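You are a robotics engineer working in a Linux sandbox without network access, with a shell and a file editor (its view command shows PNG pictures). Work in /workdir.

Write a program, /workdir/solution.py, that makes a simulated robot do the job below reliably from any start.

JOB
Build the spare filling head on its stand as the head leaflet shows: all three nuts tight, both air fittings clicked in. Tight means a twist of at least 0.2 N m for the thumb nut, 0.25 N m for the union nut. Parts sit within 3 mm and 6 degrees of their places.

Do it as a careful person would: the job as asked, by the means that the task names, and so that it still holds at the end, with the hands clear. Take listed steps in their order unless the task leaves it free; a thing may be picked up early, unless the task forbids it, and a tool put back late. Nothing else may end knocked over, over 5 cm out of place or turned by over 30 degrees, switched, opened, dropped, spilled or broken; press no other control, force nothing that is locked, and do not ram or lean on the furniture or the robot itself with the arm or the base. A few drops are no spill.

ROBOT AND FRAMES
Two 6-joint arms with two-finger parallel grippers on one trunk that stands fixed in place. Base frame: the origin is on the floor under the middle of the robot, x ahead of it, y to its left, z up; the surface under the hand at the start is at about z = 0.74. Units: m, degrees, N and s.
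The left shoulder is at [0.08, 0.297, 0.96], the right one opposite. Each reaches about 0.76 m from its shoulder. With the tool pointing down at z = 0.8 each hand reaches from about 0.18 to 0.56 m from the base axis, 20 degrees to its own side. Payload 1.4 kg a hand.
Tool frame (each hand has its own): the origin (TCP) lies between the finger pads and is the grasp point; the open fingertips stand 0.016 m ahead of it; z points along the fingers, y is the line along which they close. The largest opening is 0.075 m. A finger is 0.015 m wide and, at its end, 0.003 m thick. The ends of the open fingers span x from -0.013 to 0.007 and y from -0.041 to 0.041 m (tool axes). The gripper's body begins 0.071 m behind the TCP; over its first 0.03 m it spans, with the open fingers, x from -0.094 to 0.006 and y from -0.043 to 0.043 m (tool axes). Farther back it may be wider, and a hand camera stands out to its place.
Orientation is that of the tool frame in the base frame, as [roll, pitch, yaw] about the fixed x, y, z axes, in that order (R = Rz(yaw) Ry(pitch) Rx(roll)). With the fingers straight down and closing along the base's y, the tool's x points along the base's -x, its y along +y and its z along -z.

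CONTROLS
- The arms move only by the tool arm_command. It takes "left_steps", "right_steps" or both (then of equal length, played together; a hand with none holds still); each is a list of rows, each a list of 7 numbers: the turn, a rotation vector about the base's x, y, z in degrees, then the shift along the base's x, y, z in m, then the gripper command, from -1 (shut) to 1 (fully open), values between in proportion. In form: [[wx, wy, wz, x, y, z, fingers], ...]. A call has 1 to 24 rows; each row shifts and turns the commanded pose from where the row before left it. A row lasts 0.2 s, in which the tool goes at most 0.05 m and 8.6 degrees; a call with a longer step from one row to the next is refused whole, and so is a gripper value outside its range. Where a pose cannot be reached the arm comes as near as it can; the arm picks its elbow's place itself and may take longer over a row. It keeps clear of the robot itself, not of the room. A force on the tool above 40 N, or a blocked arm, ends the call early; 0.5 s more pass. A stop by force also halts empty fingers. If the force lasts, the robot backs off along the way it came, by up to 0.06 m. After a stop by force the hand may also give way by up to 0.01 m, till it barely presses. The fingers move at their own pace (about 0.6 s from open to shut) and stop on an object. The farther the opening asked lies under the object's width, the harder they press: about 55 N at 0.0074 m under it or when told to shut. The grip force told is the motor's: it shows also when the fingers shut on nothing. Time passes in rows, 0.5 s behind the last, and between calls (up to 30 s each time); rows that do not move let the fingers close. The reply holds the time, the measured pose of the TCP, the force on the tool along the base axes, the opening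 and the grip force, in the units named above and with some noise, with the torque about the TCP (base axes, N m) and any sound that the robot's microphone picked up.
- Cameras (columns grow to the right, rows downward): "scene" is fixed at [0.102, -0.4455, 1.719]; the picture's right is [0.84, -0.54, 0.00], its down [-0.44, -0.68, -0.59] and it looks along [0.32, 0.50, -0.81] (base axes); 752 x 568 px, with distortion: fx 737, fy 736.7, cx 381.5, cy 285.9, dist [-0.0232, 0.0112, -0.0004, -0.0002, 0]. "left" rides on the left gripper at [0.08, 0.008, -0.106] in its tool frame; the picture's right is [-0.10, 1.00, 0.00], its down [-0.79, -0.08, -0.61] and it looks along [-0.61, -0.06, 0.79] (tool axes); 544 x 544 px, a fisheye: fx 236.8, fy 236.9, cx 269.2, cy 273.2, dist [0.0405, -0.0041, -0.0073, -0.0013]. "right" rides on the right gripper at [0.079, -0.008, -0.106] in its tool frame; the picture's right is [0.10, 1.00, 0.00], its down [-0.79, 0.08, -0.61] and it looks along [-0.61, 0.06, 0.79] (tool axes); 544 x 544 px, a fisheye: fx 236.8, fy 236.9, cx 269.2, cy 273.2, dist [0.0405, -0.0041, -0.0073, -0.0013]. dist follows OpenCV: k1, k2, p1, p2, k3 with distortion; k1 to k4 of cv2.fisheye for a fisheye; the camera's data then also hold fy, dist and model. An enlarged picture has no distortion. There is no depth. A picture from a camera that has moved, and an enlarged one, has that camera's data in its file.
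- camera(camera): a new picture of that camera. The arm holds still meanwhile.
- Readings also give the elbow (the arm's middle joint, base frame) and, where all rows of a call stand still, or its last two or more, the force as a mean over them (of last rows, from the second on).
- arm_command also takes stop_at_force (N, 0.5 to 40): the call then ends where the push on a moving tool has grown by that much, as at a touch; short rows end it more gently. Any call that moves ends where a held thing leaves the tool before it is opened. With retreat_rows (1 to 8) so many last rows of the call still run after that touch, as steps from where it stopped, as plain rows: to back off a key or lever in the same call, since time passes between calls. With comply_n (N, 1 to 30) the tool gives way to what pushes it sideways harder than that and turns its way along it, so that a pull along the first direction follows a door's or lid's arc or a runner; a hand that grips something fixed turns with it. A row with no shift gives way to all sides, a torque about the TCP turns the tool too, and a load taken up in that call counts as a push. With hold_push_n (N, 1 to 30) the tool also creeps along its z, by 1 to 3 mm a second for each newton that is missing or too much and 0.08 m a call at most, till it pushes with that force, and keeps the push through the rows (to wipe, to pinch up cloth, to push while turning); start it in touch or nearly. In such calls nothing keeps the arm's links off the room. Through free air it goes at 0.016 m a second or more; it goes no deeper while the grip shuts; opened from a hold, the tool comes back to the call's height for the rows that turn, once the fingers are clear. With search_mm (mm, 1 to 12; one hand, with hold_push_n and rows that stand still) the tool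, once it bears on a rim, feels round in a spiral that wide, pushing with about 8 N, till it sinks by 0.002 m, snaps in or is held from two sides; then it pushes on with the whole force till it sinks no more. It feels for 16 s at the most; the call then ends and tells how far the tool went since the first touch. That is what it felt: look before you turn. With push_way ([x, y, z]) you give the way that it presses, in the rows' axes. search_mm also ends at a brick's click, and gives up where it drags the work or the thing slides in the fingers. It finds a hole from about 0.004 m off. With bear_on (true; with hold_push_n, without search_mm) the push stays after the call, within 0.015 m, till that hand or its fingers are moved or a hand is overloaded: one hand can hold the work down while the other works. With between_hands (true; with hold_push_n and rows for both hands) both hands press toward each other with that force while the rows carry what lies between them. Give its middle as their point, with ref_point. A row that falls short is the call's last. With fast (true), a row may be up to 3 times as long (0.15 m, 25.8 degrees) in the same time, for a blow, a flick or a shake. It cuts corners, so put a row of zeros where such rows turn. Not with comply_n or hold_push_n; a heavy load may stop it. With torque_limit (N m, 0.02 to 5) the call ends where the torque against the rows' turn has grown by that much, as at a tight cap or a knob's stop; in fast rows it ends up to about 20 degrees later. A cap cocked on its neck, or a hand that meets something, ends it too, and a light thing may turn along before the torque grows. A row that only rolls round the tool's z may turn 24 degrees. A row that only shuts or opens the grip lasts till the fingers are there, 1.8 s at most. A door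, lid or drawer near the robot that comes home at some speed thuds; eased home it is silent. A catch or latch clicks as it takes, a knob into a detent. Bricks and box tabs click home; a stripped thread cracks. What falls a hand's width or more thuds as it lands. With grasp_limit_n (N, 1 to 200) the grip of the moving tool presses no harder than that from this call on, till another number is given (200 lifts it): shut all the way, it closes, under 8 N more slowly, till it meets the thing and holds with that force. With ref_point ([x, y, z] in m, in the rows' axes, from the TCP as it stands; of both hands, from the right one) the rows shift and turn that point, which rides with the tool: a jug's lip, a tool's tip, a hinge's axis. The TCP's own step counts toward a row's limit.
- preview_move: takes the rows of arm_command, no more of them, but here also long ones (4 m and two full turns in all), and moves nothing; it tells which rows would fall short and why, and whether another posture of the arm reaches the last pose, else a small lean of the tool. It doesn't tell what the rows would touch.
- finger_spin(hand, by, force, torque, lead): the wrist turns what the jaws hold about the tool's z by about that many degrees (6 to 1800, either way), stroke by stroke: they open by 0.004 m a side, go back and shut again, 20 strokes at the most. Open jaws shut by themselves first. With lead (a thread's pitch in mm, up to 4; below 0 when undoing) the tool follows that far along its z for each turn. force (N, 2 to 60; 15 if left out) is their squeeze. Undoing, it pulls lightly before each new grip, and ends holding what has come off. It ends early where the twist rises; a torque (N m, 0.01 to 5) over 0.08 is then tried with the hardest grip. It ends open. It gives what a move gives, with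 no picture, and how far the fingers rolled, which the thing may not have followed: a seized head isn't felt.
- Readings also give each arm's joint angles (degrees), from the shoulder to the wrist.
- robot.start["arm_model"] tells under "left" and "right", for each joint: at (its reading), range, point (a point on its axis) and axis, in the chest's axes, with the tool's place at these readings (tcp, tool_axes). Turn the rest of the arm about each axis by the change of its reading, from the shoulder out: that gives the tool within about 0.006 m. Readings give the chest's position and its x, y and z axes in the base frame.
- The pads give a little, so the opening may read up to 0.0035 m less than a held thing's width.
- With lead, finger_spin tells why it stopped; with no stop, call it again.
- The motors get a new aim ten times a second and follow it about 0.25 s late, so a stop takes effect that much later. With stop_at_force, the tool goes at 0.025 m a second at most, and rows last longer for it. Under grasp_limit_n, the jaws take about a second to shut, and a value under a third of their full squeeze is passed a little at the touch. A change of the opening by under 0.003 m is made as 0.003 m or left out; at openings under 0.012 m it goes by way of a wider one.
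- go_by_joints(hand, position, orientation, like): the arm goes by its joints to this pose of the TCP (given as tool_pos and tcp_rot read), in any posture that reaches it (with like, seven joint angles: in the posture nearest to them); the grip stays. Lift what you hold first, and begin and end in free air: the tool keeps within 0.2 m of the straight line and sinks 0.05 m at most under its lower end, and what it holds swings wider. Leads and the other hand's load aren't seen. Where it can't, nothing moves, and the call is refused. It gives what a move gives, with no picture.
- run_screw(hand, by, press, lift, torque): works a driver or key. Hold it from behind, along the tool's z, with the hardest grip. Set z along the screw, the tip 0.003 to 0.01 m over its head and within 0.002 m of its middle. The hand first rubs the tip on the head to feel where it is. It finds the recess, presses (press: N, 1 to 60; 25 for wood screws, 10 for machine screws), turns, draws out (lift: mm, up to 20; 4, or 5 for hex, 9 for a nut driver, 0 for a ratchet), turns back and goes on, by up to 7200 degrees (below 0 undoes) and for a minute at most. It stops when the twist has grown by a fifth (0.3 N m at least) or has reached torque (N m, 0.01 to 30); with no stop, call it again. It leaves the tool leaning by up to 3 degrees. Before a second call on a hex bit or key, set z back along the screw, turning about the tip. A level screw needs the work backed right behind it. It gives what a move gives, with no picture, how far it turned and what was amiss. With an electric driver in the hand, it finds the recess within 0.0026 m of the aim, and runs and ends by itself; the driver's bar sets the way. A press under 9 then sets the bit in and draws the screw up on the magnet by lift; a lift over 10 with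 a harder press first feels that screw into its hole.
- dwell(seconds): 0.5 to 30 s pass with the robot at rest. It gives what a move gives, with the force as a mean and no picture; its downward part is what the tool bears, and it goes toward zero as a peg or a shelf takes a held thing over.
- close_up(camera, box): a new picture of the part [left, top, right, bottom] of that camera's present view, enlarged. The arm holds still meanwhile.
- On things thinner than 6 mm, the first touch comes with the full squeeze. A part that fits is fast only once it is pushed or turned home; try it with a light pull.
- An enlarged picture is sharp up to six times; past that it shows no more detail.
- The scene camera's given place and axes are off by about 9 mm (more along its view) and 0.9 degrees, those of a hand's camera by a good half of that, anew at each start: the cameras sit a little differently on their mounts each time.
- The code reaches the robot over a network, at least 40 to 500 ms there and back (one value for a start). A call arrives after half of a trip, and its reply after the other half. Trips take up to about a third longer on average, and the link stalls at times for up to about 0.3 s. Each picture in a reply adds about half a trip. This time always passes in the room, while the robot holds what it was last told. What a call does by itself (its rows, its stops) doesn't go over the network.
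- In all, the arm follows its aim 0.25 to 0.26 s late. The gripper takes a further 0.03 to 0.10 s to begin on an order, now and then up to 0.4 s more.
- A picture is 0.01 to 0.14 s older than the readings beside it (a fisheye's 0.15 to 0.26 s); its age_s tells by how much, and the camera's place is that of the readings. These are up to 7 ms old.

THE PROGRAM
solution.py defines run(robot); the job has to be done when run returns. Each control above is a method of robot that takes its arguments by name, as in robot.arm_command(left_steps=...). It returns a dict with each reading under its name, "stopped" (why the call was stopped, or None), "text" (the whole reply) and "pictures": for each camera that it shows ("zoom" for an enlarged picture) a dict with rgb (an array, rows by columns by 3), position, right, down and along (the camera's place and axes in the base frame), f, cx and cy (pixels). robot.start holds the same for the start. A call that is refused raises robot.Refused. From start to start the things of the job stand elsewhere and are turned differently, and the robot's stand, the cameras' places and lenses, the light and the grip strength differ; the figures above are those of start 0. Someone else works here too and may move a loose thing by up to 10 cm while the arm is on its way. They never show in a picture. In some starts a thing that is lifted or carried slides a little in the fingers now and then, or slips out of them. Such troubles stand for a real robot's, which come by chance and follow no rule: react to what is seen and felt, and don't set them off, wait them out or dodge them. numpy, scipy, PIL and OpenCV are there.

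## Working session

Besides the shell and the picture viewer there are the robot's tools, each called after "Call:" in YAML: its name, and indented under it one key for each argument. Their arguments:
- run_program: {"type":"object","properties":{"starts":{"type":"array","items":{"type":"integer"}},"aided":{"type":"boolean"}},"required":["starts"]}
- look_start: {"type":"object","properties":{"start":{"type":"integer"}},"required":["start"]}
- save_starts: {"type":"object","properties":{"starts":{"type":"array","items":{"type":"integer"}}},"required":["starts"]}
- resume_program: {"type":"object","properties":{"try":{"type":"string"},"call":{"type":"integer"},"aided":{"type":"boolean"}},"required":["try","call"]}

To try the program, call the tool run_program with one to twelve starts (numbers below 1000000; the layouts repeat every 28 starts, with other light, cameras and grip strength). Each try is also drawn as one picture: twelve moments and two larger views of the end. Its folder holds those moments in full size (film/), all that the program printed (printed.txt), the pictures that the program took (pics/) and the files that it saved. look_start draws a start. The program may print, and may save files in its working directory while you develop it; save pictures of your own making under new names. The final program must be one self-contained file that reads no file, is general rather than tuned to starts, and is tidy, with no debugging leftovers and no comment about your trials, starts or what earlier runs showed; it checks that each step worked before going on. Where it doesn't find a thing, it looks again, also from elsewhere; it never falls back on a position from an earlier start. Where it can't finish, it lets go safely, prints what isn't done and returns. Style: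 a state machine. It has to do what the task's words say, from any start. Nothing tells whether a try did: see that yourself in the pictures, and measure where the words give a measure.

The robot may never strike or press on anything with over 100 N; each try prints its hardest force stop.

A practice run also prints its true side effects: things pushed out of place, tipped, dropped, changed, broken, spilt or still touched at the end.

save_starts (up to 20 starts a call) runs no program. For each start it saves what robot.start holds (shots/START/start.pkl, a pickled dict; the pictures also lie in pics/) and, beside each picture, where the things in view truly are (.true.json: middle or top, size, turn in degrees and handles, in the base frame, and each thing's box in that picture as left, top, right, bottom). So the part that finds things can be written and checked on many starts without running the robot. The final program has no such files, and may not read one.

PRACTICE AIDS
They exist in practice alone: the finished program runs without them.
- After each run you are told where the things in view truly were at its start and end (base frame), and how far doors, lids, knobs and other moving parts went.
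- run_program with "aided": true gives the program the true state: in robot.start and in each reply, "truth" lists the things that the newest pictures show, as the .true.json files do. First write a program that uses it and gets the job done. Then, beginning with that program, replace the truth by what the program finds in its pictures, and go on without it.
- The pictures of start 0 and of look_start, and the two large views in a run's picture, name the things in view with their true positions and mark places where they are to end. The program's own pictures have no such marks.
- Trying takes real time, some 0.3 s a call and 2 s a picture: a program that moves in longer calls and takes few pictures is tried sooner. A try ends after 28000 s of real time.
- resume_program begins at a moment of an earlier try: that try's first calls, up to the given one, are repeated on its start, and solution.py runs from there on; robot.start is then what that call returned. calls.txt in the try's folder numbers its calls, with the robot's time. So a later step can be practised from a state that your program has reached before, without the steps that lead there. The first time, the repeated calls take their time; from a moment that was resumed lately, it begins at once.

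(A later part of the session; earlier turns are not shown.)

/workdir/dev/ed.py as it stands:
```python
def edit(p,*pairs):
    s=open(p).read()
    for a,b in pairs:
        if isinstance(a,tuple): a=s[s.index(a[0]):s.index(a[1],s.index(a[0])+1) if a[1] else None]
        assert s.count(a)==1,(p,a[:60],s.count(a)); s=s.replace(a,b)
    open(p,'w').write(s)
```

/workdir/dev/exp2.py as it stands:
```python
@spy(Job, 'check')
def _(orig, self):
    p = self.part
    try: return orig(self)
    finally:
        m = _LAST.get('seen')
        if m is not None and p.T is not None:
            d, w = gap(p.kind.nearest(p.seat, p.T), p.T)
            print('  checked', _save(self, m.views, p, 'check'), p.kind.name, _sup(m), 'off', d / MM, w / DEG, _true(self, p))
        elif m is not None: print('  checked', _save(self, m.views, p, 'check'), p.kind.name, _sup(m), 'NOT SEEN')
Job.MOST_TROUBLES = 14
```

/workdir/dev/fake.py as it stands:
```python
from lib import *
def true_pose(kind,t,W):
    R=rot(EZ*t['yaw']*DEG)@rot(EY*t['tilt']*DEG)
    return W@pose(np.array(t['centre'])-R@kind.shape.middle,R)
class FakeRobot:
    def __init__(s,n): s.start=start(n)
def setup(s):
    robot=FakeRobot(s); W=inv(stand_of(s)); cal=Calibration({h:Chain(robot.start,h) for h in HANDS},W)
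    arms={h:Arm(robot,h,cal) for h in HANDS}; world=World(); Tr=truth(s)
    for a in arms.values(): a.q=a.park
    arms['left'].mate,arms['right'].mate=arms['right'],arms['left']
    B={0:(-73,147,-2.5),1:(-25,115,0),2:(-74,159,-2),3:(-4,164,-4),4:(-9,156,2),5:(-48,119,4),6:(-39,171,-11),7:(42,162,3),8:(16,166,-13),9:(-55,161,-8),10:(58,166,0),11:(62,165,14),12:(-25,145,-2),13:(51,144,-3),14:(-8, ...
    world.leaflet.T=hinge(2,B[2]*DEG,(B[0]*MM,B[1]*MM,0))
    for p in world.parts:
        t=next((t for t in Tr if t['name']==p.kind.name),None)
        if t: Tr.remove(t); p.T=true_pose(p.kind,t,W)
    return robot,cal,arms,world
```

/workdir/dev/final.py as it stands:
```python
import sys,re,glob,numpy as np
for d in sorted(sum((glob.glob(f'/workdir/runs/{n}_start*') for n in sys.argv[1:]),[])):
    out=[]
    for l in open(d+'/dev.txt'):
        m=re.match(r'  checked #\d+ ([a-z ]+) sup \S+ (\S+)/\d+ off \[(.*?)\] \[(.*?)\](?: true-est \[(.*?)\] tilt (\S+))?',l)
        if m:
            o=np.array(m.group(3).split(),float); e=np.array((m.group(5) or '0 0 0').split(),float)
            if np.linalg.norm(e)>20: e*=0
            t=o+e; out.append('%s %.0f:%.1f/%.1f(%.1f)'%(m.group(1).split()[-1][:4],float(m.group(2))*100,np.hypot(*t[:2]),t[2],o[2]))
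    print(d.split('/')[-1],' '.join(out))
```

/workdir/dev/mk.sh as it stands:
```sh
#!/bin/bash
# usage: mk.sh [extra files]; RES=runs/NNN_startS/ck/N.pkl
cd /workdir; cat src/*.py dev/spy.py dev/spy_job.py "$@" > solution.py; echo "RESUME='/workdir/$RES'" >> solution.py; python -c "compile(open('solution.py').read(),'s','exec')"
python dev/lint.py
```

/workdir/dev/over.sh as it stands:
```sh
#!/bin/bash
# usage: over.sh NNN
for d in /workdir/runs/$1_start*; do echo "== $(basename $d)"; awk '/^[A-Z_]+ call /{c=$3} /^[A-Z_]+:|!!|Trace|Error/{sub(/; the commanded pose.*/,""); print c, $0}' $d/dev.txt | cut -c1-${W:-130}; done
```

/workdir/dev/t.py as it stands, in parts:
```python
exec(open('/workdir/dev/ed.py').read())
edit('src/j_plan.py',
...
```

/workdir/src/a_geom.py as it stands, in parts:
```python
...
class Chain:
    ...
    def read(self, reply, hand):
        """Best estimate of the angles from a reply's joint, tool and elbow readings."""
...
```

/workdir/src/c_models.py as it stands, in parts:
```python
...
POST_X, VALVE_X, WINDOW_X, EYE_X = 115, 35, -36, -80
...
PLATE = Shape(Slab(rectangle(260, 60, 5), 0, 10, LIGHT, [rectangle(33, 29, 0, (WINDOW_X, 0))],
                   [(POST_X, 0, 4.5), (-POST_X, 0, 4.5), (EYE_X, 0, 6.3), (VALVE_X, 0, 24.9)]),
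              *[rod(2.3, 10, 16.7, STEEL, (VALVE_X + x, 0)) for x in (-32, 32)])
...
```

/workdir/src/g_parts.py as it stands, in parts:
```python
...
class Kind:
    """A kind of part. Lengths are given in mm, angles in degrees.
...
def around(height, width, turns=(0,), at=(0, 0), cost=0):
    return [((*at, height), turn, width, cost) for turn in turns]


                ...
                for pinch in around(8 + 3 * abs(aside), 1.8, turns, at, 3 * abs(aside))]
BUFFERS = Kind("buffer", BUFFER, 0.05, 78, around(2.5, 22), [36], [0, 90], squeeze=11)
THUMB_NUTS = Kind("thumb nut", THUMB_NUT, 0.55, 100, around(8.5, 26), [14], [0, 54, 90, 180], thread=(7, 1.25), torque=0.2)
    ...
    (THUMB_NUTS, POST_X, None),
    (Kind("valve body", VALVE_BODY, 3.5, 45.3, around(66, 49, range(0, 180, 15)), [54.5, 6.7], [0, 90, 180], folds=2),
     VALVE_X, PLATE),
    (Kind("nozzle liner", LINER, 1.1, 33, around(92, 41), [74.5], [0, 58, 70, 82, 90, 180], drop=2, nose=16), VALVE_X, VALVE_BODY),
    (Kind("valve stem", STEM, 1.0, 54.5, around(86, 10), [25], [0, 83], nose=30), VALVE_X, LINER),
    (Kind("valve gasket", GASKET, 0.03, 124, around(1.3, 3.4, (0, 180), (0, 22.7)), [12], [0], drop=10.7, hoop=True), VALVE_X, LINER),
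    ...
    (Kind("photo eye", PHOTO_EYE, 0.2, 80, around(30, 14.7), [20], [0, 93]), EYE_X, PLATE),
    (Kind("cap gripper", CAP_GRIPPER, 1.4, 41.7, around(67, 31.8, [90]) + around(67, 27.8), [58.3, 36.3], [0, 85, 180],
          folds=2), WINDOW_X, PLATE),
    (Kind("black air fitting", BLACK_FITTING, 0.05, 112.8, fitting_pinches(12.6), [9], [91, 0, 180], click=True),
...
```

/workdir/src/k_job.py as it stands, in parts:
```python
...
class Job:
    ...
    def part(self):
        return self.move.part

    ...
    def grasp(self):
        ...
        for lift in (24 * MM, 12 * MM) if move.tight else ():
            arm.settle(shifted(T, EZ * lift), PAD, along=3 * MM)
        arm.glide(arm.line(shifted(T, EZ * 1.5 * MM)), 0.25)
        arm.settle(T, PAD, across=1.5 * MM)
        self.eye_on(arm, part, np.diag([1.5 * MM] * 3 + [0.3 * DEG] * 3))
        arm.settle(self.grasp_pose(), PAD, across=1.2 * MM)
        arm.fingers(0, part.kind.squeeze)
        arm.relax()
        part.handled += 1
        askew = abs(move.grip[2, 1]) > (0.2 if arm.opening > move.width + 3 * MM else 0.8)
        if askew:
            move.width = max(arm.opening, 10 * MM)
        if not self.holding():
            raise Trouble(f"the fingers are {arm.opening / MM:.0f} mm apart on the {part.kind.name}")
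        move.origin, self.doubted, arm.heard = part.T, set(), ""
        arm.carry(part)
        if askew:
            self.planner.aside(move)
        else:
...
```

```bash
cd /workdir && cat dev/ed.py && cat > /tmp/e.py <<'EOF'
exec(open('/workdir/dev/ed.py').read())
edit('/workdir/src/g_parts.py',
 ('''around(66, 49, range(0, 180, 15)), [54.5, 6.7], [0, 90, 180], folds=2),
     VALVE_X, PLATE),''', '''around(66, 49, range(0, 180, 15)) + around(30, 49, (0, 90), cost=2),
          [54.5, 6.7], [0, 90, 180], folds=2), VALVE_X, PLATE),'''),
 ('''around(67, 31.8, [90]) + around(67, 27.8), [58.3, 36.3], [0, 85, 180],
          folds=2), WINDOW_X, PLATE),''', '''GRIPPER_PINCHES, [58.3, 36.3], [0, 85, 180], folds=2), WINDOW_X, PLATE),'''),
 ('''BUFFERS = Kind(''', '''GRIPPER_PINCHES = [pinch for height, cost in ((67, 0), (42, 2)) for width, turn in ((31.8, 90), (27.8, 0))
                   for pinch in around(height, width, [turn], cost=cost)]
BUFFERS = Kind('''))
EOF
python /tmp/e.py; grep -n "VALVE_BODY =" -A12 src/c_models.py; grep -n "^LINER\|^STEM\|^CAP_GRIPPER" -A3 src/c_models.py; cat dev/stress.py; cat dev/par.sh
```

```text
def edit(p,*pairs):
    s=open(p).read()
    for a,b in pairs:
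        if isinstance(a,tuple): a=s[s.index(a[0]):s.index(a[1],s.index(a[0])+1) if a[1] else None]
        assert s.count(a)==1,(p,a[:60],s.count(a)); s=s.replace(a,b)
    open(p,'w').write(s)
55:VALVE_BODY = Shape(Lathe([(11.3, 0, STEEL), (23, 0), (24.4, 1.5), (24.4, 54.5), (28, 54.5), (28, 58.3), (24.4, 58.3),
56-                          (24.4, 78.8), (21, 78.8, DARK), (21, 4), (11.3, 4)]),
57-                   *[Slab(rectangle(14, 22.2, 0, (side * 31.4, 0)), 54.5, 62.5, STEEL, [], [(side * 32.2, 0, 3)])
58-                     for side in (-1, 1)])
59-LINER = Shape(Lathe([(6, 0, WHITE), (9, 0), (10.5, 2), (10.5, 16), (19, 16), (20.4, 18), (20.4, 103),
60-                     (15, 103, LIGHT), (15, 30), (6, 20, DARK)]))
61-STEM = Shape(Lathe([(0, 0, STEEL), (7.7, 0), (8.7, 1), (8.7, 26), (5, 26), (5, 56.2), (14.2, 56.2), (14.2, 59.6),
62-                    (5, 59.6), (5, 96.8), (3.8, 98), (0, 98)]))
63-GASKET = Shape(ring(21, 24.4, 5, RED))
64-SPRING = Shape(Lathe([(10.4, 0, STEEL), *[(12.4, 5.1 * coil) for coil in range(6)], (10.4, 25.5)]))
65-SPRING_WIRE = Shape(Coil(11.5, 1.9, [(0, 1.1), (0.76, 2), (4.91, 23.5), (5.67, 24.4)], STEEL))
66-CYLINDER = Shape(Lathe([(0, 10, LIGHT), (21, 10), (21, 0), (24.5, 0), (24.5, 14), (20, 14), (20, 22, NAVY),
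67-                        (20, 34, LIGHT), (20, 48), (4.3, 48), (4.3, 38), (0, 38)]))
59:LINER = Shape(Lathe([(6, 0, WHITE), (9, 0), (10.5, 2), (10.5, 16), (19, 16), (20.4, 18), (20.4, 103),
60-                     (15, 103, LIGHT), (15, 30), (6, 20, DARK)]))
61:STEM = Shape(Lathe([(0, 0, STEEL), (7.7, 0), (8.7, 1), (8.7, 26), (5, 26), (5, 56.2), (14.2, 56.2), (14.2, 59.6),
62-                    (5, 59.6), (5, 96.8), (3.8, 98), (0, 98)]))
63-GASKET = Shape(ring(21, 24.4, 5, RED))
64-SPRING = Shape(Lathe([(10.4, 0, STEEL), *[(12.4, 5.1 * coil) for coil in range(6)], (10.4, 25.5)]))
--
72:CAP_GRIPPER = Shape(Slab(rectangle(42, 38), 58.8, 63.3, LIGHT), Slab(rectangle(31.8, 27.8), 22, 58.8, LIGHT),
73-                    Slab(rectangle(31.8, 27.8), 63.3, 80, LIGHT, [], [(0, 0, 3.3)]),
74-                    *[Slab(rectangle(10.7, 22, 0, (x, 0)), 0, 22, BROWN) for x in (-9.7, 9.7)])
75-BLACK_FITTING = fitting(2.9, 7, BLACK)
from fake import *
N=int(os.environ.get('N',8))
for idx in map(int,sys.argv[1:]):
    rng=np.random.default_rng(idx); t0=time.time(); kind=STEPS[idx][0]; line=[]
    for rest in kind.rests:
        if kind.shape is LINER and 0.05<rest[2,2]<0.9: continue
        res=[]
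        for n in range(N):
            s=int(rng.integers(20)); robot,cal,arms,world=setup(s); P=Planner(arms,cal,world); p=world.parts[idx]
            for o in world.parts[:idx]: o.T=o.drawn; o.seated=True
            for o in world.parts[idx+1:]:
                if o.T is not None and abs(o.middle[0])<.15 and abs(o.middle[1])<.06: o.T=None
            while True:
                T=hinge(2,rng.uniform(0,6.28),(rng.uniform(-.3,.38),rng.uniform(-.22,.11),0))@rest; pts=apply(T,kind.points)
                if clearance(pts[None],np.zeros(len(pts)),[b for b in world.bodies(p) if b is not world.table],.02)[0]>0.5*MM: break
            p.T=T; p.handled=1; out=''
            for k in range(5):
                m=P.plan(p)
                if m is None: out+='X(s%d %d,%d/%d)'%(s,*(T[:2,3]/MM),bearing(T[:3,2] if abs(T[2,2])<.9 else T[:3,0])/DEG); break
                if abs(m.grip[2,1])>0.8:
                    m.arm.q=m.arm.solve(m.part.T@m.grip); P.aside(m); m.arm.q=m.arm.park; out+='a'
                else: out+='u' if m.part is not p else 'F' if m.final else 's'
                m.part.T=m.goal; m.part.handled+=1
                if m.final: break
            res.append(out)
        line.append('%d: %s'%(round(math.degrees(math.acos(rest[2,2]))),' '.join(res)))
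    print(kind.name,' | '.join(line),'%.0fs'%(time.time()-t0),flush=True)
#!/bin/bash
# usage: par.sh script args...  (splits args over two processes)
export OMP_NUM_THREADS=1 OPENBLAS_NUM_THREADS=1
s=$1; shift; a=(); b=(); i=0; for x in "$@"; do if ((i++%2)); then b+=($x); else a+=($x); fi; done
python $s ${a[@]} > /tmp/pa.txt 2>&1 & python $s ${b[@]} > /tmp/pb.txt 2>&1; wait; cat /tmp/pa.txt /tmp/pb.txt
```

```bash
cd /workdir && cat > /tmp/e.py <<'EOF'
exec(open('/workdir/dev/ed.py').read())
edit('/workdir/src/g_parts.py',
 ('around(92, 41), [74.5]', 'around(92, 41) + around(55, 41, cost=2), [74.5]'),
 ('around(86, 10), [25]', 'around(86, 10) + around(14, 17.4, cost=2), [25]'))
edit('/workdir/src/k_job.py',
 ('''        part.handled += 1
''', '''        part.handled += 1
        self.troubles += part.handled > 5
'''))
EOF
python /tmp/e.py; dev/mk.sh dev/exp2.py; N=6 timeout 560 dev/par.sh dev/stress.py 6 7 8 14
```

```text
valve body 0: F F F F F F | 90: sF sF sF sF F F | 90: F F X(s11 -180,130/-66) sF F sF | 180: X(s8 101,92/-151) sF sF sF sF sF 33s
valve stem 0: F F F F F F | 83: F F F F aF sF 11s
nozzle liner 0: F F F F F F | 90: X(s8 68,87/-174) F sF sF F sF | 180: sF sF sF sF sF sF 32s
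cap gripper 0: sF sF F F F F | 85: sF sF X(s2 184,145/-113) F sF sF | 85: sF F sF F F sF | 180: sF sF sF sF sF X(s13 -73,-120/92) 15s
```

```bash
cd /workdir && grep -n "handled > 5" src/k_job.py && dev/mk.sh dev/exp2.py; df -h /workdir | tail -1; du -sh runs; free -m
```

```text
272:        self.troubles += part.handled > 5
/dev/vda        252G   13G   69G  16% /
12G	runs
               total        used        free      shared  buff/cache   available
Mem:            3984         436        3447          13         367        3548
Swap:              0           0           0
```

Call:
run_program:
  starts: [2,10,15,1,4,7,11,16]
  aided: true

```text
start 2: the program ran to its end; ended at 2497 s after 1500 calls; force stops 1, the hardest at 40 N; side effects: none; picture: runs/029_start2/film.png
truly, at the start (base frame, m): drip dish middle [0.419, -0.406, 0.749], turned -159.0 degrees; buffer middle [0.6, 0.143, 0.746], turned 97.0 degrees; buffer middle [0.399, -0.139, 0.746], turned -122.0 degrees; carrier plate middle [0.329, 0.033, 0.748], turned -78.0 degrees; valve body middle [0.584, -0.139, 0.779], turned -78.0 degrees; nozzle liner middle [0.445, 0.402, 0.791], turned 59.0 degrees; valve stem middle [0.294, 0.248, 0.789], turned 38.0 degrees; valve spring middle [0.59, -0.442, 0.753], turned 133.0 degrees; valve gasket middle [0.352, -0.274, 0.75], turned -94.0 degrees; air cylinder middle [0.497, -0.167, 0.764], turned -99.0 degrees; cap gripper middle [0.445, 0.132, 0.78], turned 78.0 degrees; photo eye middle [0.585, 0.202, 0.763], turned -89.0 degrees; thumb nut middle [0.445, -0.01, 0.75], turned -74.0 degrees; thumb nut middle [0.421, -0.261, 0.75], turned -76.0 degrees; union nut middle [0.6, -0.263, 0.757], turned 153.0 degrees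; blue air fitting middle [0.508, 0.0, 0.756], turned 0.0 degrees
truly, at the end (base frame, m): drip dish middle [0.515, -0.015, 0.757], turned -89.0 degrees; buffer middle [0.516, -0.095, 0.824], turned 128.0 degrees; buffer middle [0.515, 0.134, 0.824], turned -87.0 degrees; carrier plate middle [0.515, 0.02, 0.838], turned -90.0 degrees; valve body middle [0.515, -0.015, 0.824], turned -91.0 degrees; nozzle liner middle [0.515, -0.015, 0.824], turned 3.0 degrees; air cylinder middle [0.515, -0.015, 0.893], turned -116.0 degrees; cap gripper middle [0.516, 0.055, 0.822], turned 90.0 degrees; photo eye middle [0.515, 0.1, 0.843], turned -118.0 degrees; thumb nut middle [0.515, 0.135, 0.85], turned -81.0 degrees; thumb nut middle [0.515, -0.095, 0.85], turned -47.0 degrees; union nut middle [0.515, -0.015, 0.871], turned 167.0 degrees; blue air fitting middle [0.515, -0.015, 0.923], turned -85.0 degrees; black air fitting middle [0.516, 0.055, 0.868], turned -35.0 degrees; tap plunger middle [0.375, -0.565, 0.758], turned -90.0 degrees; tap body middle [0.375, -0.637, 0.774], turned 0.0 degrees
done 17 troubles 5 cpu 263 MB 400

start 10: the program ran to its end; ended at 2452 s after 1424 calls; force stops 0; side effects: none; picture: runs/029_start10/film.png
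truly, at the start (base frame, m): drip dish middle [0.47, -0.422, 0.749], turned -132.0 degrees; buffer middle [0.337, 0.381, 0.746], turned 5.0 degrees; buffer middle [0.442, 0.102, 0.746], turned 91.0 degrees; carrier plate middle [0.326, 0.056, 0.748], turned -96.0 degrees; valve body middle [0.472, -0.201, 0.779], turned 100.0 degrees; nozzle liner middle [0.544, 0.173, 0.791], turned 96.0 degrees; valve stem middle [0.575, 0.026, 0.789], turned 139.0 degrees; valve spring middle [0.408, -0.342, 0.753], turned -68.0 degrees; valve gasket middle [0.355, -0.27, 0.75], turned -90.0 degrees; air cylinder middle [0.56, -0.281, 0.764], turned 89.0 degrees; cap gripper middle [0.737, 0.284, 0.78], turned -100.0 degrees; photo eye middle [0.615, 0.137, 0.763], turned 57.0 degrees; thumb nut middle [0.571, -0.221, 0.75], turned 110.0 degrees; thumb nut middle [0.289, -0.363, 0.75], turned 56.0 degrees; union nut middle [0.326, -0.161, 0.757], turned 167.0 degrees; black air fitting middle [0.437, 0.053, 0.747], turned -45.0 degrees
truly, at the end (base frame, m): drip dish middle [0.514, -0.016, 0.757], turned -90.0 degrees; buffer middle [0.515, -0.096, 0.824], turned -63.0 degrees; carrier plate middle [0.515, 0.02, 0.838], turned -90.0 degrees; valve body middle [0.514, -0.015, 0.824], turned 90.0 degrees; nozzle liner middle [0.514, -0.015, 0.824], turned 43.0 degrees; valve stem middle [0.514, -0.015, 0.844], turned 136.0 degrees; valve spring middle [0.408, -0.342, 0.753], turned -68.0 degrees; valve gasket middle [0.514, -0.015, 0.866], turned -58.0 degrees; air cylinder middle [0.56, -0.281, 0.764], turned 89.0 degrees; cap gripper middle [0.737, 0.284, 0.78], turned -100.0 degrees; photo eye middle [0.615, 0.137, 0.763], turned 57.0 degrees; thumb nut middle [0.515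, 0.135, 0.85], turned 82.0 degrees; thumb nut middle [0.515, -0.095, 0.85], turned 133.0 degrees; union nut middle [0.326, -0.161, 0.757], turned 167.0 degrees; blue air fitting middle [0.599, 0.242, 0.748], turned 53.0 degrees; black air fitting middle [0.437, 0.053, 0.747], turned -45.0 degrees
done 9 troubles 14 cpu 616 MB 407

start 15: the program ran to its end; ended at 2408 s after 1495 calls; force stops 0; side effects: none; picture: runs/029_start15/film.png
truly, at the start (base frame, m): drip dish middle [0.641, -0.338, 0.749], turned 154.0 degrees; buffer middle [0.433, 0.028, 0.746], turned 112.0 degrees; buffer middle [0.406, 0.171, 0.746], turned -17.0 degrees; carrier plate middle [0.352, 0.004, 0.748], turned -95.0 degrees; valve body middle [0.569, -0.15, 0.779], turned 151.0 degrees; nozzle liner middle [0.541, 0.189, 0.774], turned -172.0 degrees; valve stem middle [0.314, 0.171, 0.789], turned 8.0 degrees; valve spring middle [0.712, -0.242, 0.753], turned 46.0 degrees; valve gasket middle [0.355, -0.27, 0.75], turned -90.0 degrees; air cylinder middle [0.47, -0.279, 0.764], turned -117.0 degrees; cap gripper middle [0.582, 0.032, 0.78], turned 100.0 degrees; photo eye middle [0.598, 0.257, 0.763], turned -69.0 degrees; thumb nut middle [0.569, -0.226, 0.75], turned 160.0 degrees; thumb nut middle [0.46, -0.129, 0.75], turned 60.0 degrees; union nut middle [0.431, -0.362, 0.757], turned -172.0 degrees; blue air fitting middle [0.488, 0.395, 0.748], turned 75.0 degrees
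truly, at the end (base frame, m): drip dish middle [0.515, -0.015, 0.757], turned -89.0 degrees; carrier plate middle [0.515, 0.02, 0.838], turned -90.0 degrees; valve body middle [0.515, -0.015, 0.824], turned 89.0 degrees; air cylinder middle [0.514, -0.015, 0.893], turned -90.0 degrees; cap gripper middle [0.515, 0.056, 0.822], turned 90.0 degrees; photo eye middle [0.515, 0.1, 0.843], turned -119.0 degrees; thumb nut middle [0.515, -0.095, 0.85], turned -177.0 degrees; thumb nut middle [0.515, 0.135, 0.85], turned 65.0 degrees; union nut middle [0.515, -0.015, 0.871], turned -147.0 degrees; blue air fitting middle [0.514, -0.015, 0.923], turned -126.0 degrees; black air fitting middle [0.515, 0.056, 0.868], turned 162.0 degrees; tap plunger middle [0.375, -0.565, 0.758], turned -90.0 degrees; tap body middle [0.375, -0.637, 0.774], turned 0.0 degrees
done 17 troubles 8 cpu 260 MB 439

start 1: the program ran to its end; ended at 2377 s after 1441 calls; force stops 0; side effects: none; picture: runs/029_start1/film.png
truly, at the start (base frame, m): drip dish middle [0.667, -0.241, 0.749], turned -132.0 degrees; buffer middle [0.386, 0.291, 0.746], turned 138.0 degrees; buffer middle [0.527, 0.132, 0.746], turned 126.0 degrees; carrier plate middle [0.3, 0.138, 0.748], turned -93.0 degrees; valve body middle [0.511, -0.062, 0.779], turned -102.0 degrees; nozzle liner middle [0.258, 0.449, 0.791], turned 55.0 degrees; valve stem middle [0.253, 0.376, 0.789], turned -173.0 degrees; valve spring middle [0.268, -0.035, 0.753], turned 121.0 degrees; valve gasket middle [0.31, -0.167, 0.75], turned -88.0 degrees; air cylinder middle [0.39, 0.113, 0.764], turned -76.0 degrees; cap gripper middle [0.531, 0.259, 0.78], turned 31.0 degrees; photo eye middle [0.283, 0.33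, 0.763], turned -100.0 degrees; thumb nut middle [0.532, 0.05, 0.75], turned -142.0 degrees; thumb nut middle [0.377, -0.138, 0.75], turned 52.0 degrees; union nut middle [0.382, -0.029, 0.757], turned 1.0 degrees; blue air fitting middle [0.459, 0.196, 0.756], turned 5.0 degrees
truly, at the end (base frame, m): drip dish middle [0.464, 0.085, 0.757], turned -90.0 degrees; buffer middle [0.465, 0.235, 0.824], turned 128.0 degrees; carrier plate middle [0.465, 0.12, 0.838], turned -90.0 degrees; valve body middle [0.465, 0.085, 0.824], turned -91.0 degrees; air cylinder middle [0.465, 0.086, 0.893], turned -88.0 degrees; cap gripper middle [0.466, 0.157, 0.822], turned -90.0 degrees; photo eye middle [0.465, 0.2, 0.843], turned 151.0 degrees; thumb nut middle [0.465, 0.235, 0.85], turned -135.0 degrees; thumb nut middle [0.465, 0.005, 0.85], turned 72.0 degrees; union nut middle [0.465, 0.085, 0.871], turned -30.0 degrees; blue air fitting middle [0.465, 0.086, 0.923], turned -167.0 degrees; black air fitting middle [0.466, 0.157, 0.868], turned 180.0 degrees; tap plunger middle [0.325, -0.465, 0.758], turned -90.0 degrees; tap body middle [0.325, -0.537, 0.774], turned 0.0 degrees; tap plunger middle [0.395, -0.465, 0.758], turned -90.0 degrees; tap body middle [0.395, -0.537, 0.774], turned 0.0 degrees
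done 17 troubles 9 cpu 296 MB 414

start 4: the program ran to its end; ended at 2467 s after 1462 calls; force stops 0; side effects: none; picture: runs/029_start4/film.png
truly, at the start (base frame, m): drip dish middle [0.296, -0.165, 0.749], turned 57.0 degrees; buffer middle [0.35, 0.645, 0.746], turned 171.0 degrees; buffer middle [0.368, 0.335, 0.746], turned -130.0 degrees; carrier plate middle [0.25, 0.292, 0.748], turned -90.0 degrees; valve body middle [0.372, 0.175, 0.779], turned 92.0 degrees; nozzle liner middle [0.486, 0.302, 0.799], turned -42.0 degrees; valve stem middle [0.431, 0.427, 0.789], turned -67.0 degrees; valve spring middle [0.511, -0.052, 0.753], turned 157.0 degrees; valve gasket middle [0.305, -0.02, 0.75], turned -90.0 degrees; air cylinder middle [0.641, -0.074, 0.764], turned -49.0 degrees; cap gripper middle [0.501, 0.655, 0.78], turned -23.0 degrees; photo eye middle [0.584, 0.396, 0.763], turned -21.0 degrees; thumb nut middle [0.543, 0.174, 0.75], turned 69.0 degrees; thumb nut middle [0.251, 0.064, 0.75], turned -113.0 degrees; union nut middle [0.466, 0.073, 0.757], turned -161.0 degrees; blue air fitting middle [0.533, 0.434, 0.748], turned -96.0 degrees
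truly, at the end (base frame, m): drip dish middle [0.464, 0.236, 0.757], turned 90.0 degrees; buffer middle [0.466, 0.385, 0.824], turned 127.0 degrees; buffer middle [0.465, 0.155, 0.824], turned -150.0 degrees; carrier plate middle [0.465, 0.27, 0.838], turned -90.0 degrees; valve body middle [0.465, 0.234, 0.824], turned 90.0 degrees; nozzle liner middle [0.465, 0.235, 0.824], turned -56.0 degrees; valve stem middle [0.466, 0.234, 0.844], turned -91.0 degrees; valve spring middle [0.511, -0.052, 0.753], turned 157.0 degrees; valve gasket middle [0.465, 0.235, 0.866], turned -24.0 degrees; air cylinder middle [0.641, -0.074, 0.764], turned -49.0 degrees; cap gripper middle [0.501, 0.655, 0.78], turned -23.0 degrees; photo eye middle [0.584, 0.396, 0.763], turned -21.0 degrees; thumb nut middle [0.465, 0.155, 0.85], turned 69.0 degrees; thumb nut middle [0.465, 0.385, 0.85], turned -22.0 degrees; union nut middle [0.466, 0.073, 0.757], turned -161.0 degrees; blue air fitting middle [0.533, 0.434, 0.748], turned -96.0 degrees
done 9 troubles 14 cpu 723 MB 327

start 7: the program ran to its end; ended at 2292 s after 1302 calls; force stops 0; side effects: none; picture: runs/029_start7/film.png
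truly, at the start (base frame, m): drip dish middle [0.476, -0.222, 0.749], turned 39.0 degrees; buffer middle [0.345, 0.453, 0.746], turned 12.0 degrees; buffer middle [0.368, 0.134, 0.746], turned 177.0 degrees; carrier plate middle [0.267, 0.088, 0.748], turned -97.0 degrees; valve body middle [0.594, -0.263, 0.779], turned -75.0 degrees; nozzle liner middle [0.456, 0.426, 0.791], turned 126.0 degrees; valve stem middle [0.29, 0.426, 0.789], turned -73.0 degrees; valve spring middle [0.395, 0.002, 0.753], turned -57.0 degrees; valve gasket middle [0.305, -0.22, 0.75], turned -90.0 degrees; air cylinder middle [0.514, -0.397, 0.764], turned -88.0 degrees; cap gripper middle [0.56, 0.209, 0.78], turned 18.0 degrees; photo eye middle [0.403, 0.179, 0.763], turned 158.0 degrees; thumb nut middle [0.402, 0.08, 0.75], turned -105.0 degrees; thumb nut middle [0.549, 0.004, 0.75], turned -163.0 degrees; union nut middle [0.287, -0.13, 0.757], turned -142.0 degrees; blue air fitting middle [0.421, 0.305, 0.755], turned -56.0 degrees
truly, at the end (base frame, m): drip dish middle [0.464, 0.034, 0.757], turned 90.0 degrees; buffer middle [0.465, -0.045, 0.824], turned -58.0 degrees; buffer middle [0.465, 0.184, 0.824], turned -175.0 degrees; carrier plate middle [0.465, 0.069, 0.838], turned -90.0 degrees; valve body middle [0.465, 0.034, 0.824], turned -91.0 degrees; nozzle liner middle [0.464, 0.035, 0.824], turned 77.0 degrees; air cylinder middle [0.464, 0.034, 0.893], turned -38.0 degrees; cap gripper middle [0.466, 0.105, 0.822], turned -90.0 degrees; photo eye middle [0.466, 0.149, 0.843], turned 104.0 degrees; thumb nut middle [0.465, -0.045, 0.85], turned -136.0 degrees; thumb nut middle [0.465, 0.185, 0.85], turned -144.0 degrees; union nut middle [0.465, 0.034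, 0.871], turned -129.0 degrees; blue air fitting middle [0.464, 0.034, 0.923], turned -129.0 degrees; black air fitting middle [0.466, 0.105, 0.868], turned 168.0 degrees; tap plunger middle [0.325, -0.515, 0.758], turned -90.0 degrees; tap body middle [0.325, -0.587, 0.774], turned 0.0 degrees
done 17 troubles 1 cpu 211 MB 422

start 11: the program ran to its end; ended at 2373 s after 1311 calls; force stops 0; side effects: none; picture: runs/029_start11/film.png
truly, at the start (base frame, m): drip dish middle [0.645, -0.246, 0.749], turned 165.0 degrees; buffer middle [0.312, 0.401, 0.746], turned -99.0 degrees; buffer middle [0.407, 0.085, 0.746], turned 167.0 degrees; carrier plate middle [0.326, 0.165, 0.748], turned -85.0 degrees; valve body middle [0.406, -0.279, 0.779], turned -50.0 degrees; nozzle liner middle [0.606, 0.116, 0.76], turned 65.0 degrees; valve stem middle [0.332, 0.335, 0.789], turned 102.0 degrees; valve spring middle [0.463, 0.005, 0.753], turned 161.0 degrees; valve gasket middle [0.355, -0.12, 0.75], turned -90.0 degrees; air cylinder middle [0.593, -0.156, 0.764], turned -132.0 degrees; cap gripper middle [0.415, 0.266, 0.78], turned 165.0 degrees; photo eye middle [0.338, 0.538, 0.763], turned 115.0 degrees; thumb nut middle [0.371, -0.002, 0.75], turned 94.0 degrees; thumb nut middle [0.32, -0.216, 0.75], turned -98.0 degrees; union nut middle [0.499, -0.106, 0.757], turned -121.0 degrees; blue air fitting middle [0.506, 0.233, 0.756], turned -110.0 degrees
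truly, at the end (base frame, m): drip dish middle [0.515, 0.135, 0.757], turned -91.0 degrees; carrier plate middle [0.515, 0.17, 0.838], turned -90.0 degrees; valve body middle [0.515, 0.135, 0.824], turned 89.0 degrees; air cylinder middle [0.514, 0.135, 0.893], turned -99.0 degrees; cap gripper middle [0.516, 0.206, 0.822], turned 90.0 degrees; photo eye middle [0.515, 0.25, 0.843], turned 21.0 degrees; thumb nut middle [0.515, 0.285, 0.85], turned -165.0 degrees; thumb nut middle [0.515, 0.055, 0.85], turned -53.0 degrees; union nut middle [0.515, 0.135, 0.871], turned -101.0 degrees; blue air fitting middle [0.514, 0.135, 0.923], turned 138.0 degrees; black air fitting middle [0.516, 0.206, 0.868], turned 78.0 degrees; tap body middle [0.375, -0.487, 0.774], turned 0.0 degrees; tap plunger middle [0.375, -0.415, 0.758], turned -90.0 degrees; tap body middle [0.445, -0.487, 0.774], turned 0.0 degrees; tap plunger middle [0.445, -0.415, 0.758], turned -90.0 degrees
done 17 troubles 1 cpu 237 MB 416

start 16: the program ran to its end; ended at 2523 s after 1488 calls; force stops 0; side effects: none; picture: runs/029_start16/film.png
truly, at the start (base frame, m): drip dish middle [0.455, -0.296, 0.749], turned 169.0 degrees; buffer middle [0.654, 0.01, 0.746], turned 104.0 degrees; buffer middle [0.363, 0.207, 0.746], turned 176.0 degrees; carrier plate middle [0.373, -0.032, 0.748], turned 87.0 degrees; valve body middle [0.622, -0.105, 0.779], turned -97.0 degrees; nozzle liner middle [0.556, 0.063, 0.799], turned 178.0 degrees; valve stem middle [0.432, 0.146, 0.789], turned 123.0 degrees; valve spring middle [0.444, -0.158, 0.753], turned -141.0 degrees; valve gasket middle [0.401, -0.216, 0.75], turned -90.0 degrees; air cylinder middle [0.556, -0.266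, 0.764], turned -54.0 degrees; cap gripper middle [0.354, 0.366, 0.78], turned -40.0 degrees; photo eye middle [0.341, 0.274, 0.748], turned 94.0 degrees; thumb nut middle [0.509, 0.224, 0.75], turned -43.0 degrees; thumb nut middle [0.485, -0.215, 0.75], turned -153.0 degrees; union nut middle [0.519, -0.109, 0.757], turned 28.0 degrees; blue air fitting middle [0.47, 0.034, 0.748], turned -131.0 degrees
truly, at the end (base frame, m): drip dish middle [0.564, 0.035, 0.757], turned -90.0 degrees; carrier plate middle [0.565, 0.07, 0.838], turned -90.0 degrees; valve body middle [0.564, 0.035, 0.824], turned -90.0 degrees; air cylinder middle [0.564, 0.035, 0.893], turned -23.0 degrees; cap gripper middle [0.565, 0.105, 0.822], turned -90.0 degrees; photo eye middle [0.566, 0.15, 0.843], turned -124.0 degrees; thumb nut middle [0.565, 0.185, 0.85], turned -18.0 degrees; thumb nut middle [0.565, -0.045, 0.85], turned -137.0 degrees; union nut middle [0.564, 0.035, 0.871], turned 16.0 degrees; blue air fitting middle [0.564, 0.035, 0.923], turned 148.0 degrees; black air fitting middle [0.565, 0.105, 0.868], turned 150.0 degrees; tap plunger middle [0.425, -0.515, 0.758], turned -90.0 degrees
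done 17 troubles 3 cpu 275 MB 415
```

```bash
cd /workdir && dev/over.sh 029; python dev/final.py 029
```

```text
== 029_start1
766 CHECK: the valve gasket is 3.6 mm and 8 degrees off
877 CHECK: the valve spring is 1.6 mm and 1 degrees off
884 GRASP: the fingers are 39 mm apart on the valve spring
948 REACH: the valve spring is not where it seemed to be
1063 SEEK: the valve spring is not on the bench
1393    !! 1394 {'heard': 'snap'}
1431    !! 1432 {'heard': 'snap'}
== 029_start10
728 CHECK: the valve gasket is 4.6 mm and 11 degrees off
737 GRASP: the fingers are 0 mm apart on the valve gasket
813 CHOOSE: no way to take the valve gasket
867 CHOOSE: no way to take the valve gasket
922 CHOOSE: no way to take the valve gasket
978 CHOOSE: no way to take the valve gasket
1033 CHOOSE: no way to take the valve gasket
1088 CHOOSE: no way to take the valve gasket
1142 CHOOSE: no way to take the valve gasket
1197 CHOOSE: no way to take the valve gasket
1253 CHOOSE: no way to take the valve gasket
1309 CHOOSE: no way to take the valve gasket
1363 CHOOSE: no way to take the valve gasket
1419 CHOOSE: no way to take the valve gasket
== 029_start11
367 REACH: the black air fitting has been moved
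1266    !! 1267 {'heard': 'snap'}
1300    !! 1301 {'heard': 'snap'}
== 029_start15
880 CHECK: the valve spring is 26.5 mm and 2 degrees off
888 GRASP: the fingers are 9 mm apart on the valve spring
953 REACH: the valve spring is not where it seemed to be
1068 SEEK: the valve spring is not on the bench
1407    !! 1408 {'heard': 'snap'}
1456    !! 1483 {'heard': 'snap'}
== 029_start16
135 REACH: the nozzle liner has been moved
976 CHECK: the valve spring is 1.8 mm and 2 degrees off
1220 REACH: no free way for the left arm
1431    !! 1432 {'heard': 'snap'}
1461    !! 1476 {'heard': 'snap'}
== 029_start2
719 REACH: the black air fitting has been moved
859 CHECK: the valve gasket is 6.2 mm and 16 degrees off
868    !! 896 {'stopped': 'stopped in row 5 (left hand): the held thing left the tool
868 GRASP: the left arm stopped in row 5 (left hand): the held thing left the tool
901 CHECK: the valve gasket is 6.1 mm and 15 degrees off
1067 REACH: the union nut has been moved
1341    !! 1354 {'stopped': 'stopped in row 4 (right hand): the force on the tool passed its limit at 40 N (the readings are from 
1435    !! 1436 {'heard': 'snap'}
1489    !! 1490 {'heard': 'snap'}
== 029_start4
306    !! 404 {'stopped': 'stopped in row 11 (left hand): the held thing left the tool
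306 SCREW: the left arm stopped in row 11 (left hand): the held thing left the tool
802 CHECK: the valve gasket is 3.3 mm and 9 degrees off
809 GRASP: the fingers are 0 mm apart on the valve gasket
885 CHOOSE: no way to take the valve gasket
942 CHOOSE: no way to take the valve gasket
999 CHOOSE: no way to take the valve gasket
1056 CHOOSE: no way to take the valve gasket
1113 CHOOSE: no way to take the valve gasket
1171 CHOOSE: no way to take the valve gasket
1229 CHOOSE: no way to take the valve gasket
1285 CHOOSE: no way to take the valve gasket
1342 CHOOSE: no way to take the valve gasket
1400 CHOOSE: no way to take the valve gasket
1456 CHOOSE: no way to take the valve gasket
== 029_start7
211    !! 212 {'right hand out of reach, approached as far as the arm can': "row 10 (row 10: the arm would meet the robot's body; 
211 CARRY: the right arm fell short
1226    !! 1227 {'heard': 'snap'}
1286    !! 1292 {'heard': 'snap'}
029_start1 buff 100:0.1/0.1(0.1) buff 101:0.0/0.0(-0.3) dish 85:0.8/-0.0(0.9) plat 78:1.0/-0.3(-0.0) nut 112:0.1/7.1(7.4) nut 110:0.1/0.1(-0.1) nut 98:0.1/7.0(7.6) nut 94:0.2/0.1(-0.3) body 66:1.3/-0.7(0.1) line 90:0.5/-0.5(-0.1) stem 73:1.5/0.5(0.6) gask 64:1.4/5.5(3.5) gask 99:0.7/-0.5(-0.1) spri 65:2.6/0.2(0.2) spri 68:2.5/0.2(-0.0) cyli 69:1.1/0.0(0.0) nut 61:2.2/4.5(5.0) nut 65:1.3/0.5(0.6) eye 102:0.8/0.1(0.1) grip 65:0.7/0.3(0.5) fitt 89:0.9/-0.3(0.0) fitt 71:1.2/-0.8(0.0)
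029_start10 buff 99:0.0/-0.0(-0.4) buff 93:1.0/0.0(-0.1) dish 93:1.5/0.0(0.1) plat 95:0.0/-0.3(-0.5) nut 103:0.1/7.0(7.0) nut 116:0.1/0.0(-0.4) nut 93:0.1/7.0(7.0) nut 101:0.1/0.1(-0.5) body 70:0.3/-0.7(-0.5) line 69:0.4/-0.6(-0.7) stem 74:0.6/0.5(-0.1) gask 96:0.4/4.5(4.6)
029_start11 buff 98:1.0/-0.0(-0.0) buff 100:1.4/-0.0(0.2) dish 88:0.1/-0.0(0.2) plat 84:1.0/-0.4(-0.2) nut 103:0.1/7.1(7.2) nut 102:0.1/0.0(-0.3) nut 101:0.1/7.0(7.1) nut 100:0.2/0.1(-0.3) body 61:1.5/-0.7(0.3) line 77:3.0/-0.4(-0.6) stem 69:2.4/0.5(0.6) gask 98:0.8/-0.5(-0.4) spri 63:1.2/0.2(-0.2) cyli 62:1.7/0.0(-0.0) nut 64:1.1/4.5(4.9) nut 66:1.0/0.5(0.2) eye 93:1.2/0.1(0.1) grip 56:1.5/0.3(0.5) fitt 65:0.2/-0.3(0.0) fitt 74:1.9/-0.8(0.0)
029_start15 buff 102:0.1/-0.0(-0.3) buff 99:0.1/0.0(-0.1) dish 93:0.2/-0.0(0.3) plat 82:0.0/-0.3(-0.1) nut 100:0.1/7.0(7.2) nut 97:0.1/0.0(-0.2) nut 103:0.2/7.1(7.3) nut 101:0.1/0.1(-0.2) body 67:1.6/-0.7(-0.4) line 69:0.0/-0.5(-0.4) stem 76:1.1/0.5(0.2) gask 99:0.4/-0.5(-0.5) spri 52:2.4/9.2(26.5) spri 64:1.9/0.1(-0.1) cyli 70:1.8/0.0(-0.2) nut 63:0.3/4.5(4.6) nut 73:1.4/0.5(0.9) eye 94:0.7/0.1(-0.0) grip 57:0.4/0.3(0.2) fitt 64:0.9/-0.3(0.0) fitt 80:0.3/-0.8(0.0)
029_start16 buff 98:1.0/0.0(-0.1) buff 101:0.1/-0.0(-0.0) dish 89:0.9/-0.0(0.3) plat 92:0.0/-0.3(-0.0) nut 103:0.1/7.0(7.3) nut 103:0.1/0.0(-0.2) nut 97:0.2/7.0(7.6) nut 101:0.1/0.0(0.4) body 60:2.1/-0.7(0.5) line 67:1.2/-0.5(-0.0) stem 85:0.6/0.5(0.5) gask 93:1.3/-0.5(0.1) spri 65:1.9/0.2(0.1) spri 59:1.5/0.1(0.0) cyli 72:1.4/-0.0(0.1) nut 66:1.0/4.5(4.9) nut 75:0.1/0.5(1.9) eye 79:0.5/0.1(0.1) grip 55:0.3/0.3(0.6) fitt 65:0.5/-0.3(0.0) fitt 68:1.1/-0.8(0.0)
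029_start2 buff 89:0.9/-0.0(0.2) buff 96:1.0/0.0(-0.1) dish 90:0.1/-0.0(-0.1) plat 87:1.1/-0.4(-0.3) nut 95:0.2/7.1(7.1) nut 93:0.1/0.0(-0.3) nut 94:0.1/7.0(7.3) nut 94:0.2/0.1(-0.1) body 61:1.1/-0.7(-0.4) line 66:0.7/-0.5(-0.8) stem 91:1.0/0.5(0.0) gask 70:1.4/6.6(6.2) gask 71:2.0/5.5(6.0) gask 100:1.6/-0.5(-0.3) spri 68:1.2/0.2(-0.2) cyli 74:1.5/-0.0(-0.3) nut 61:0.8/4.5(4.7) nut 69:0.8/0.5(0.7) eye 95:0.6/0.0(-0.1) grip 58:1.3/0.4(0.2) fitt 74:0.9/-0.3(0.0) fitt 82:0.7/-0.8(0.0)
029_start4 buff 92:0.9/0.0(0.2) buff 94:0.0/-0.0(-0.3) dish 94:1.5/-0.0(-0.4) plat 85:1.0/-0.4(-0.1) nut 97:0.1/7.1(7.2) nut 105:0.1/0.0(-0.1) nut 102:0.0/7.0(7.4) nut 97:0.1/0.0(-0.1) body 66:1.4/-0.7(0.0) line 82:1.1/-0.5(-0.3) stem 86:1.3/0.5(0.3) gask 69:1.2/4.5(3.2)
029_start7 buff 101:1.1/-0.0(-0.1) buff 99:0.0/0.0(-0.2) dish 87:1.5/0.0(-0.2) plat 93:1.0/-0.4(-0.3) nut 101:0.1/7.1(7.0) nut 106:0.1/0.1(-0.4) nut 108:0.0/7.1(7.3) nut 110:0.2/0.1(-0.4) body 67:1.5/-0.7(-0.2) line 80:0.1/-0.5(-0.7) stem 74:1.5/0.5(-0.0) gask 84:0.3/-0.5(-0.5) spri 63:1.3/0.1(-0.5) cyli 76:0.2/0.0(-0.4) nut 69:0.8/4.5(4.5) nut 68:1.6/0.5(-0.3) eye 94:0.9/0.0(-0.2) grip 59:0.4/0.3(0.2) fitt 69:0.8/-0.3(0.0) fitt 85:1.0/-0.8(0.0)
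```

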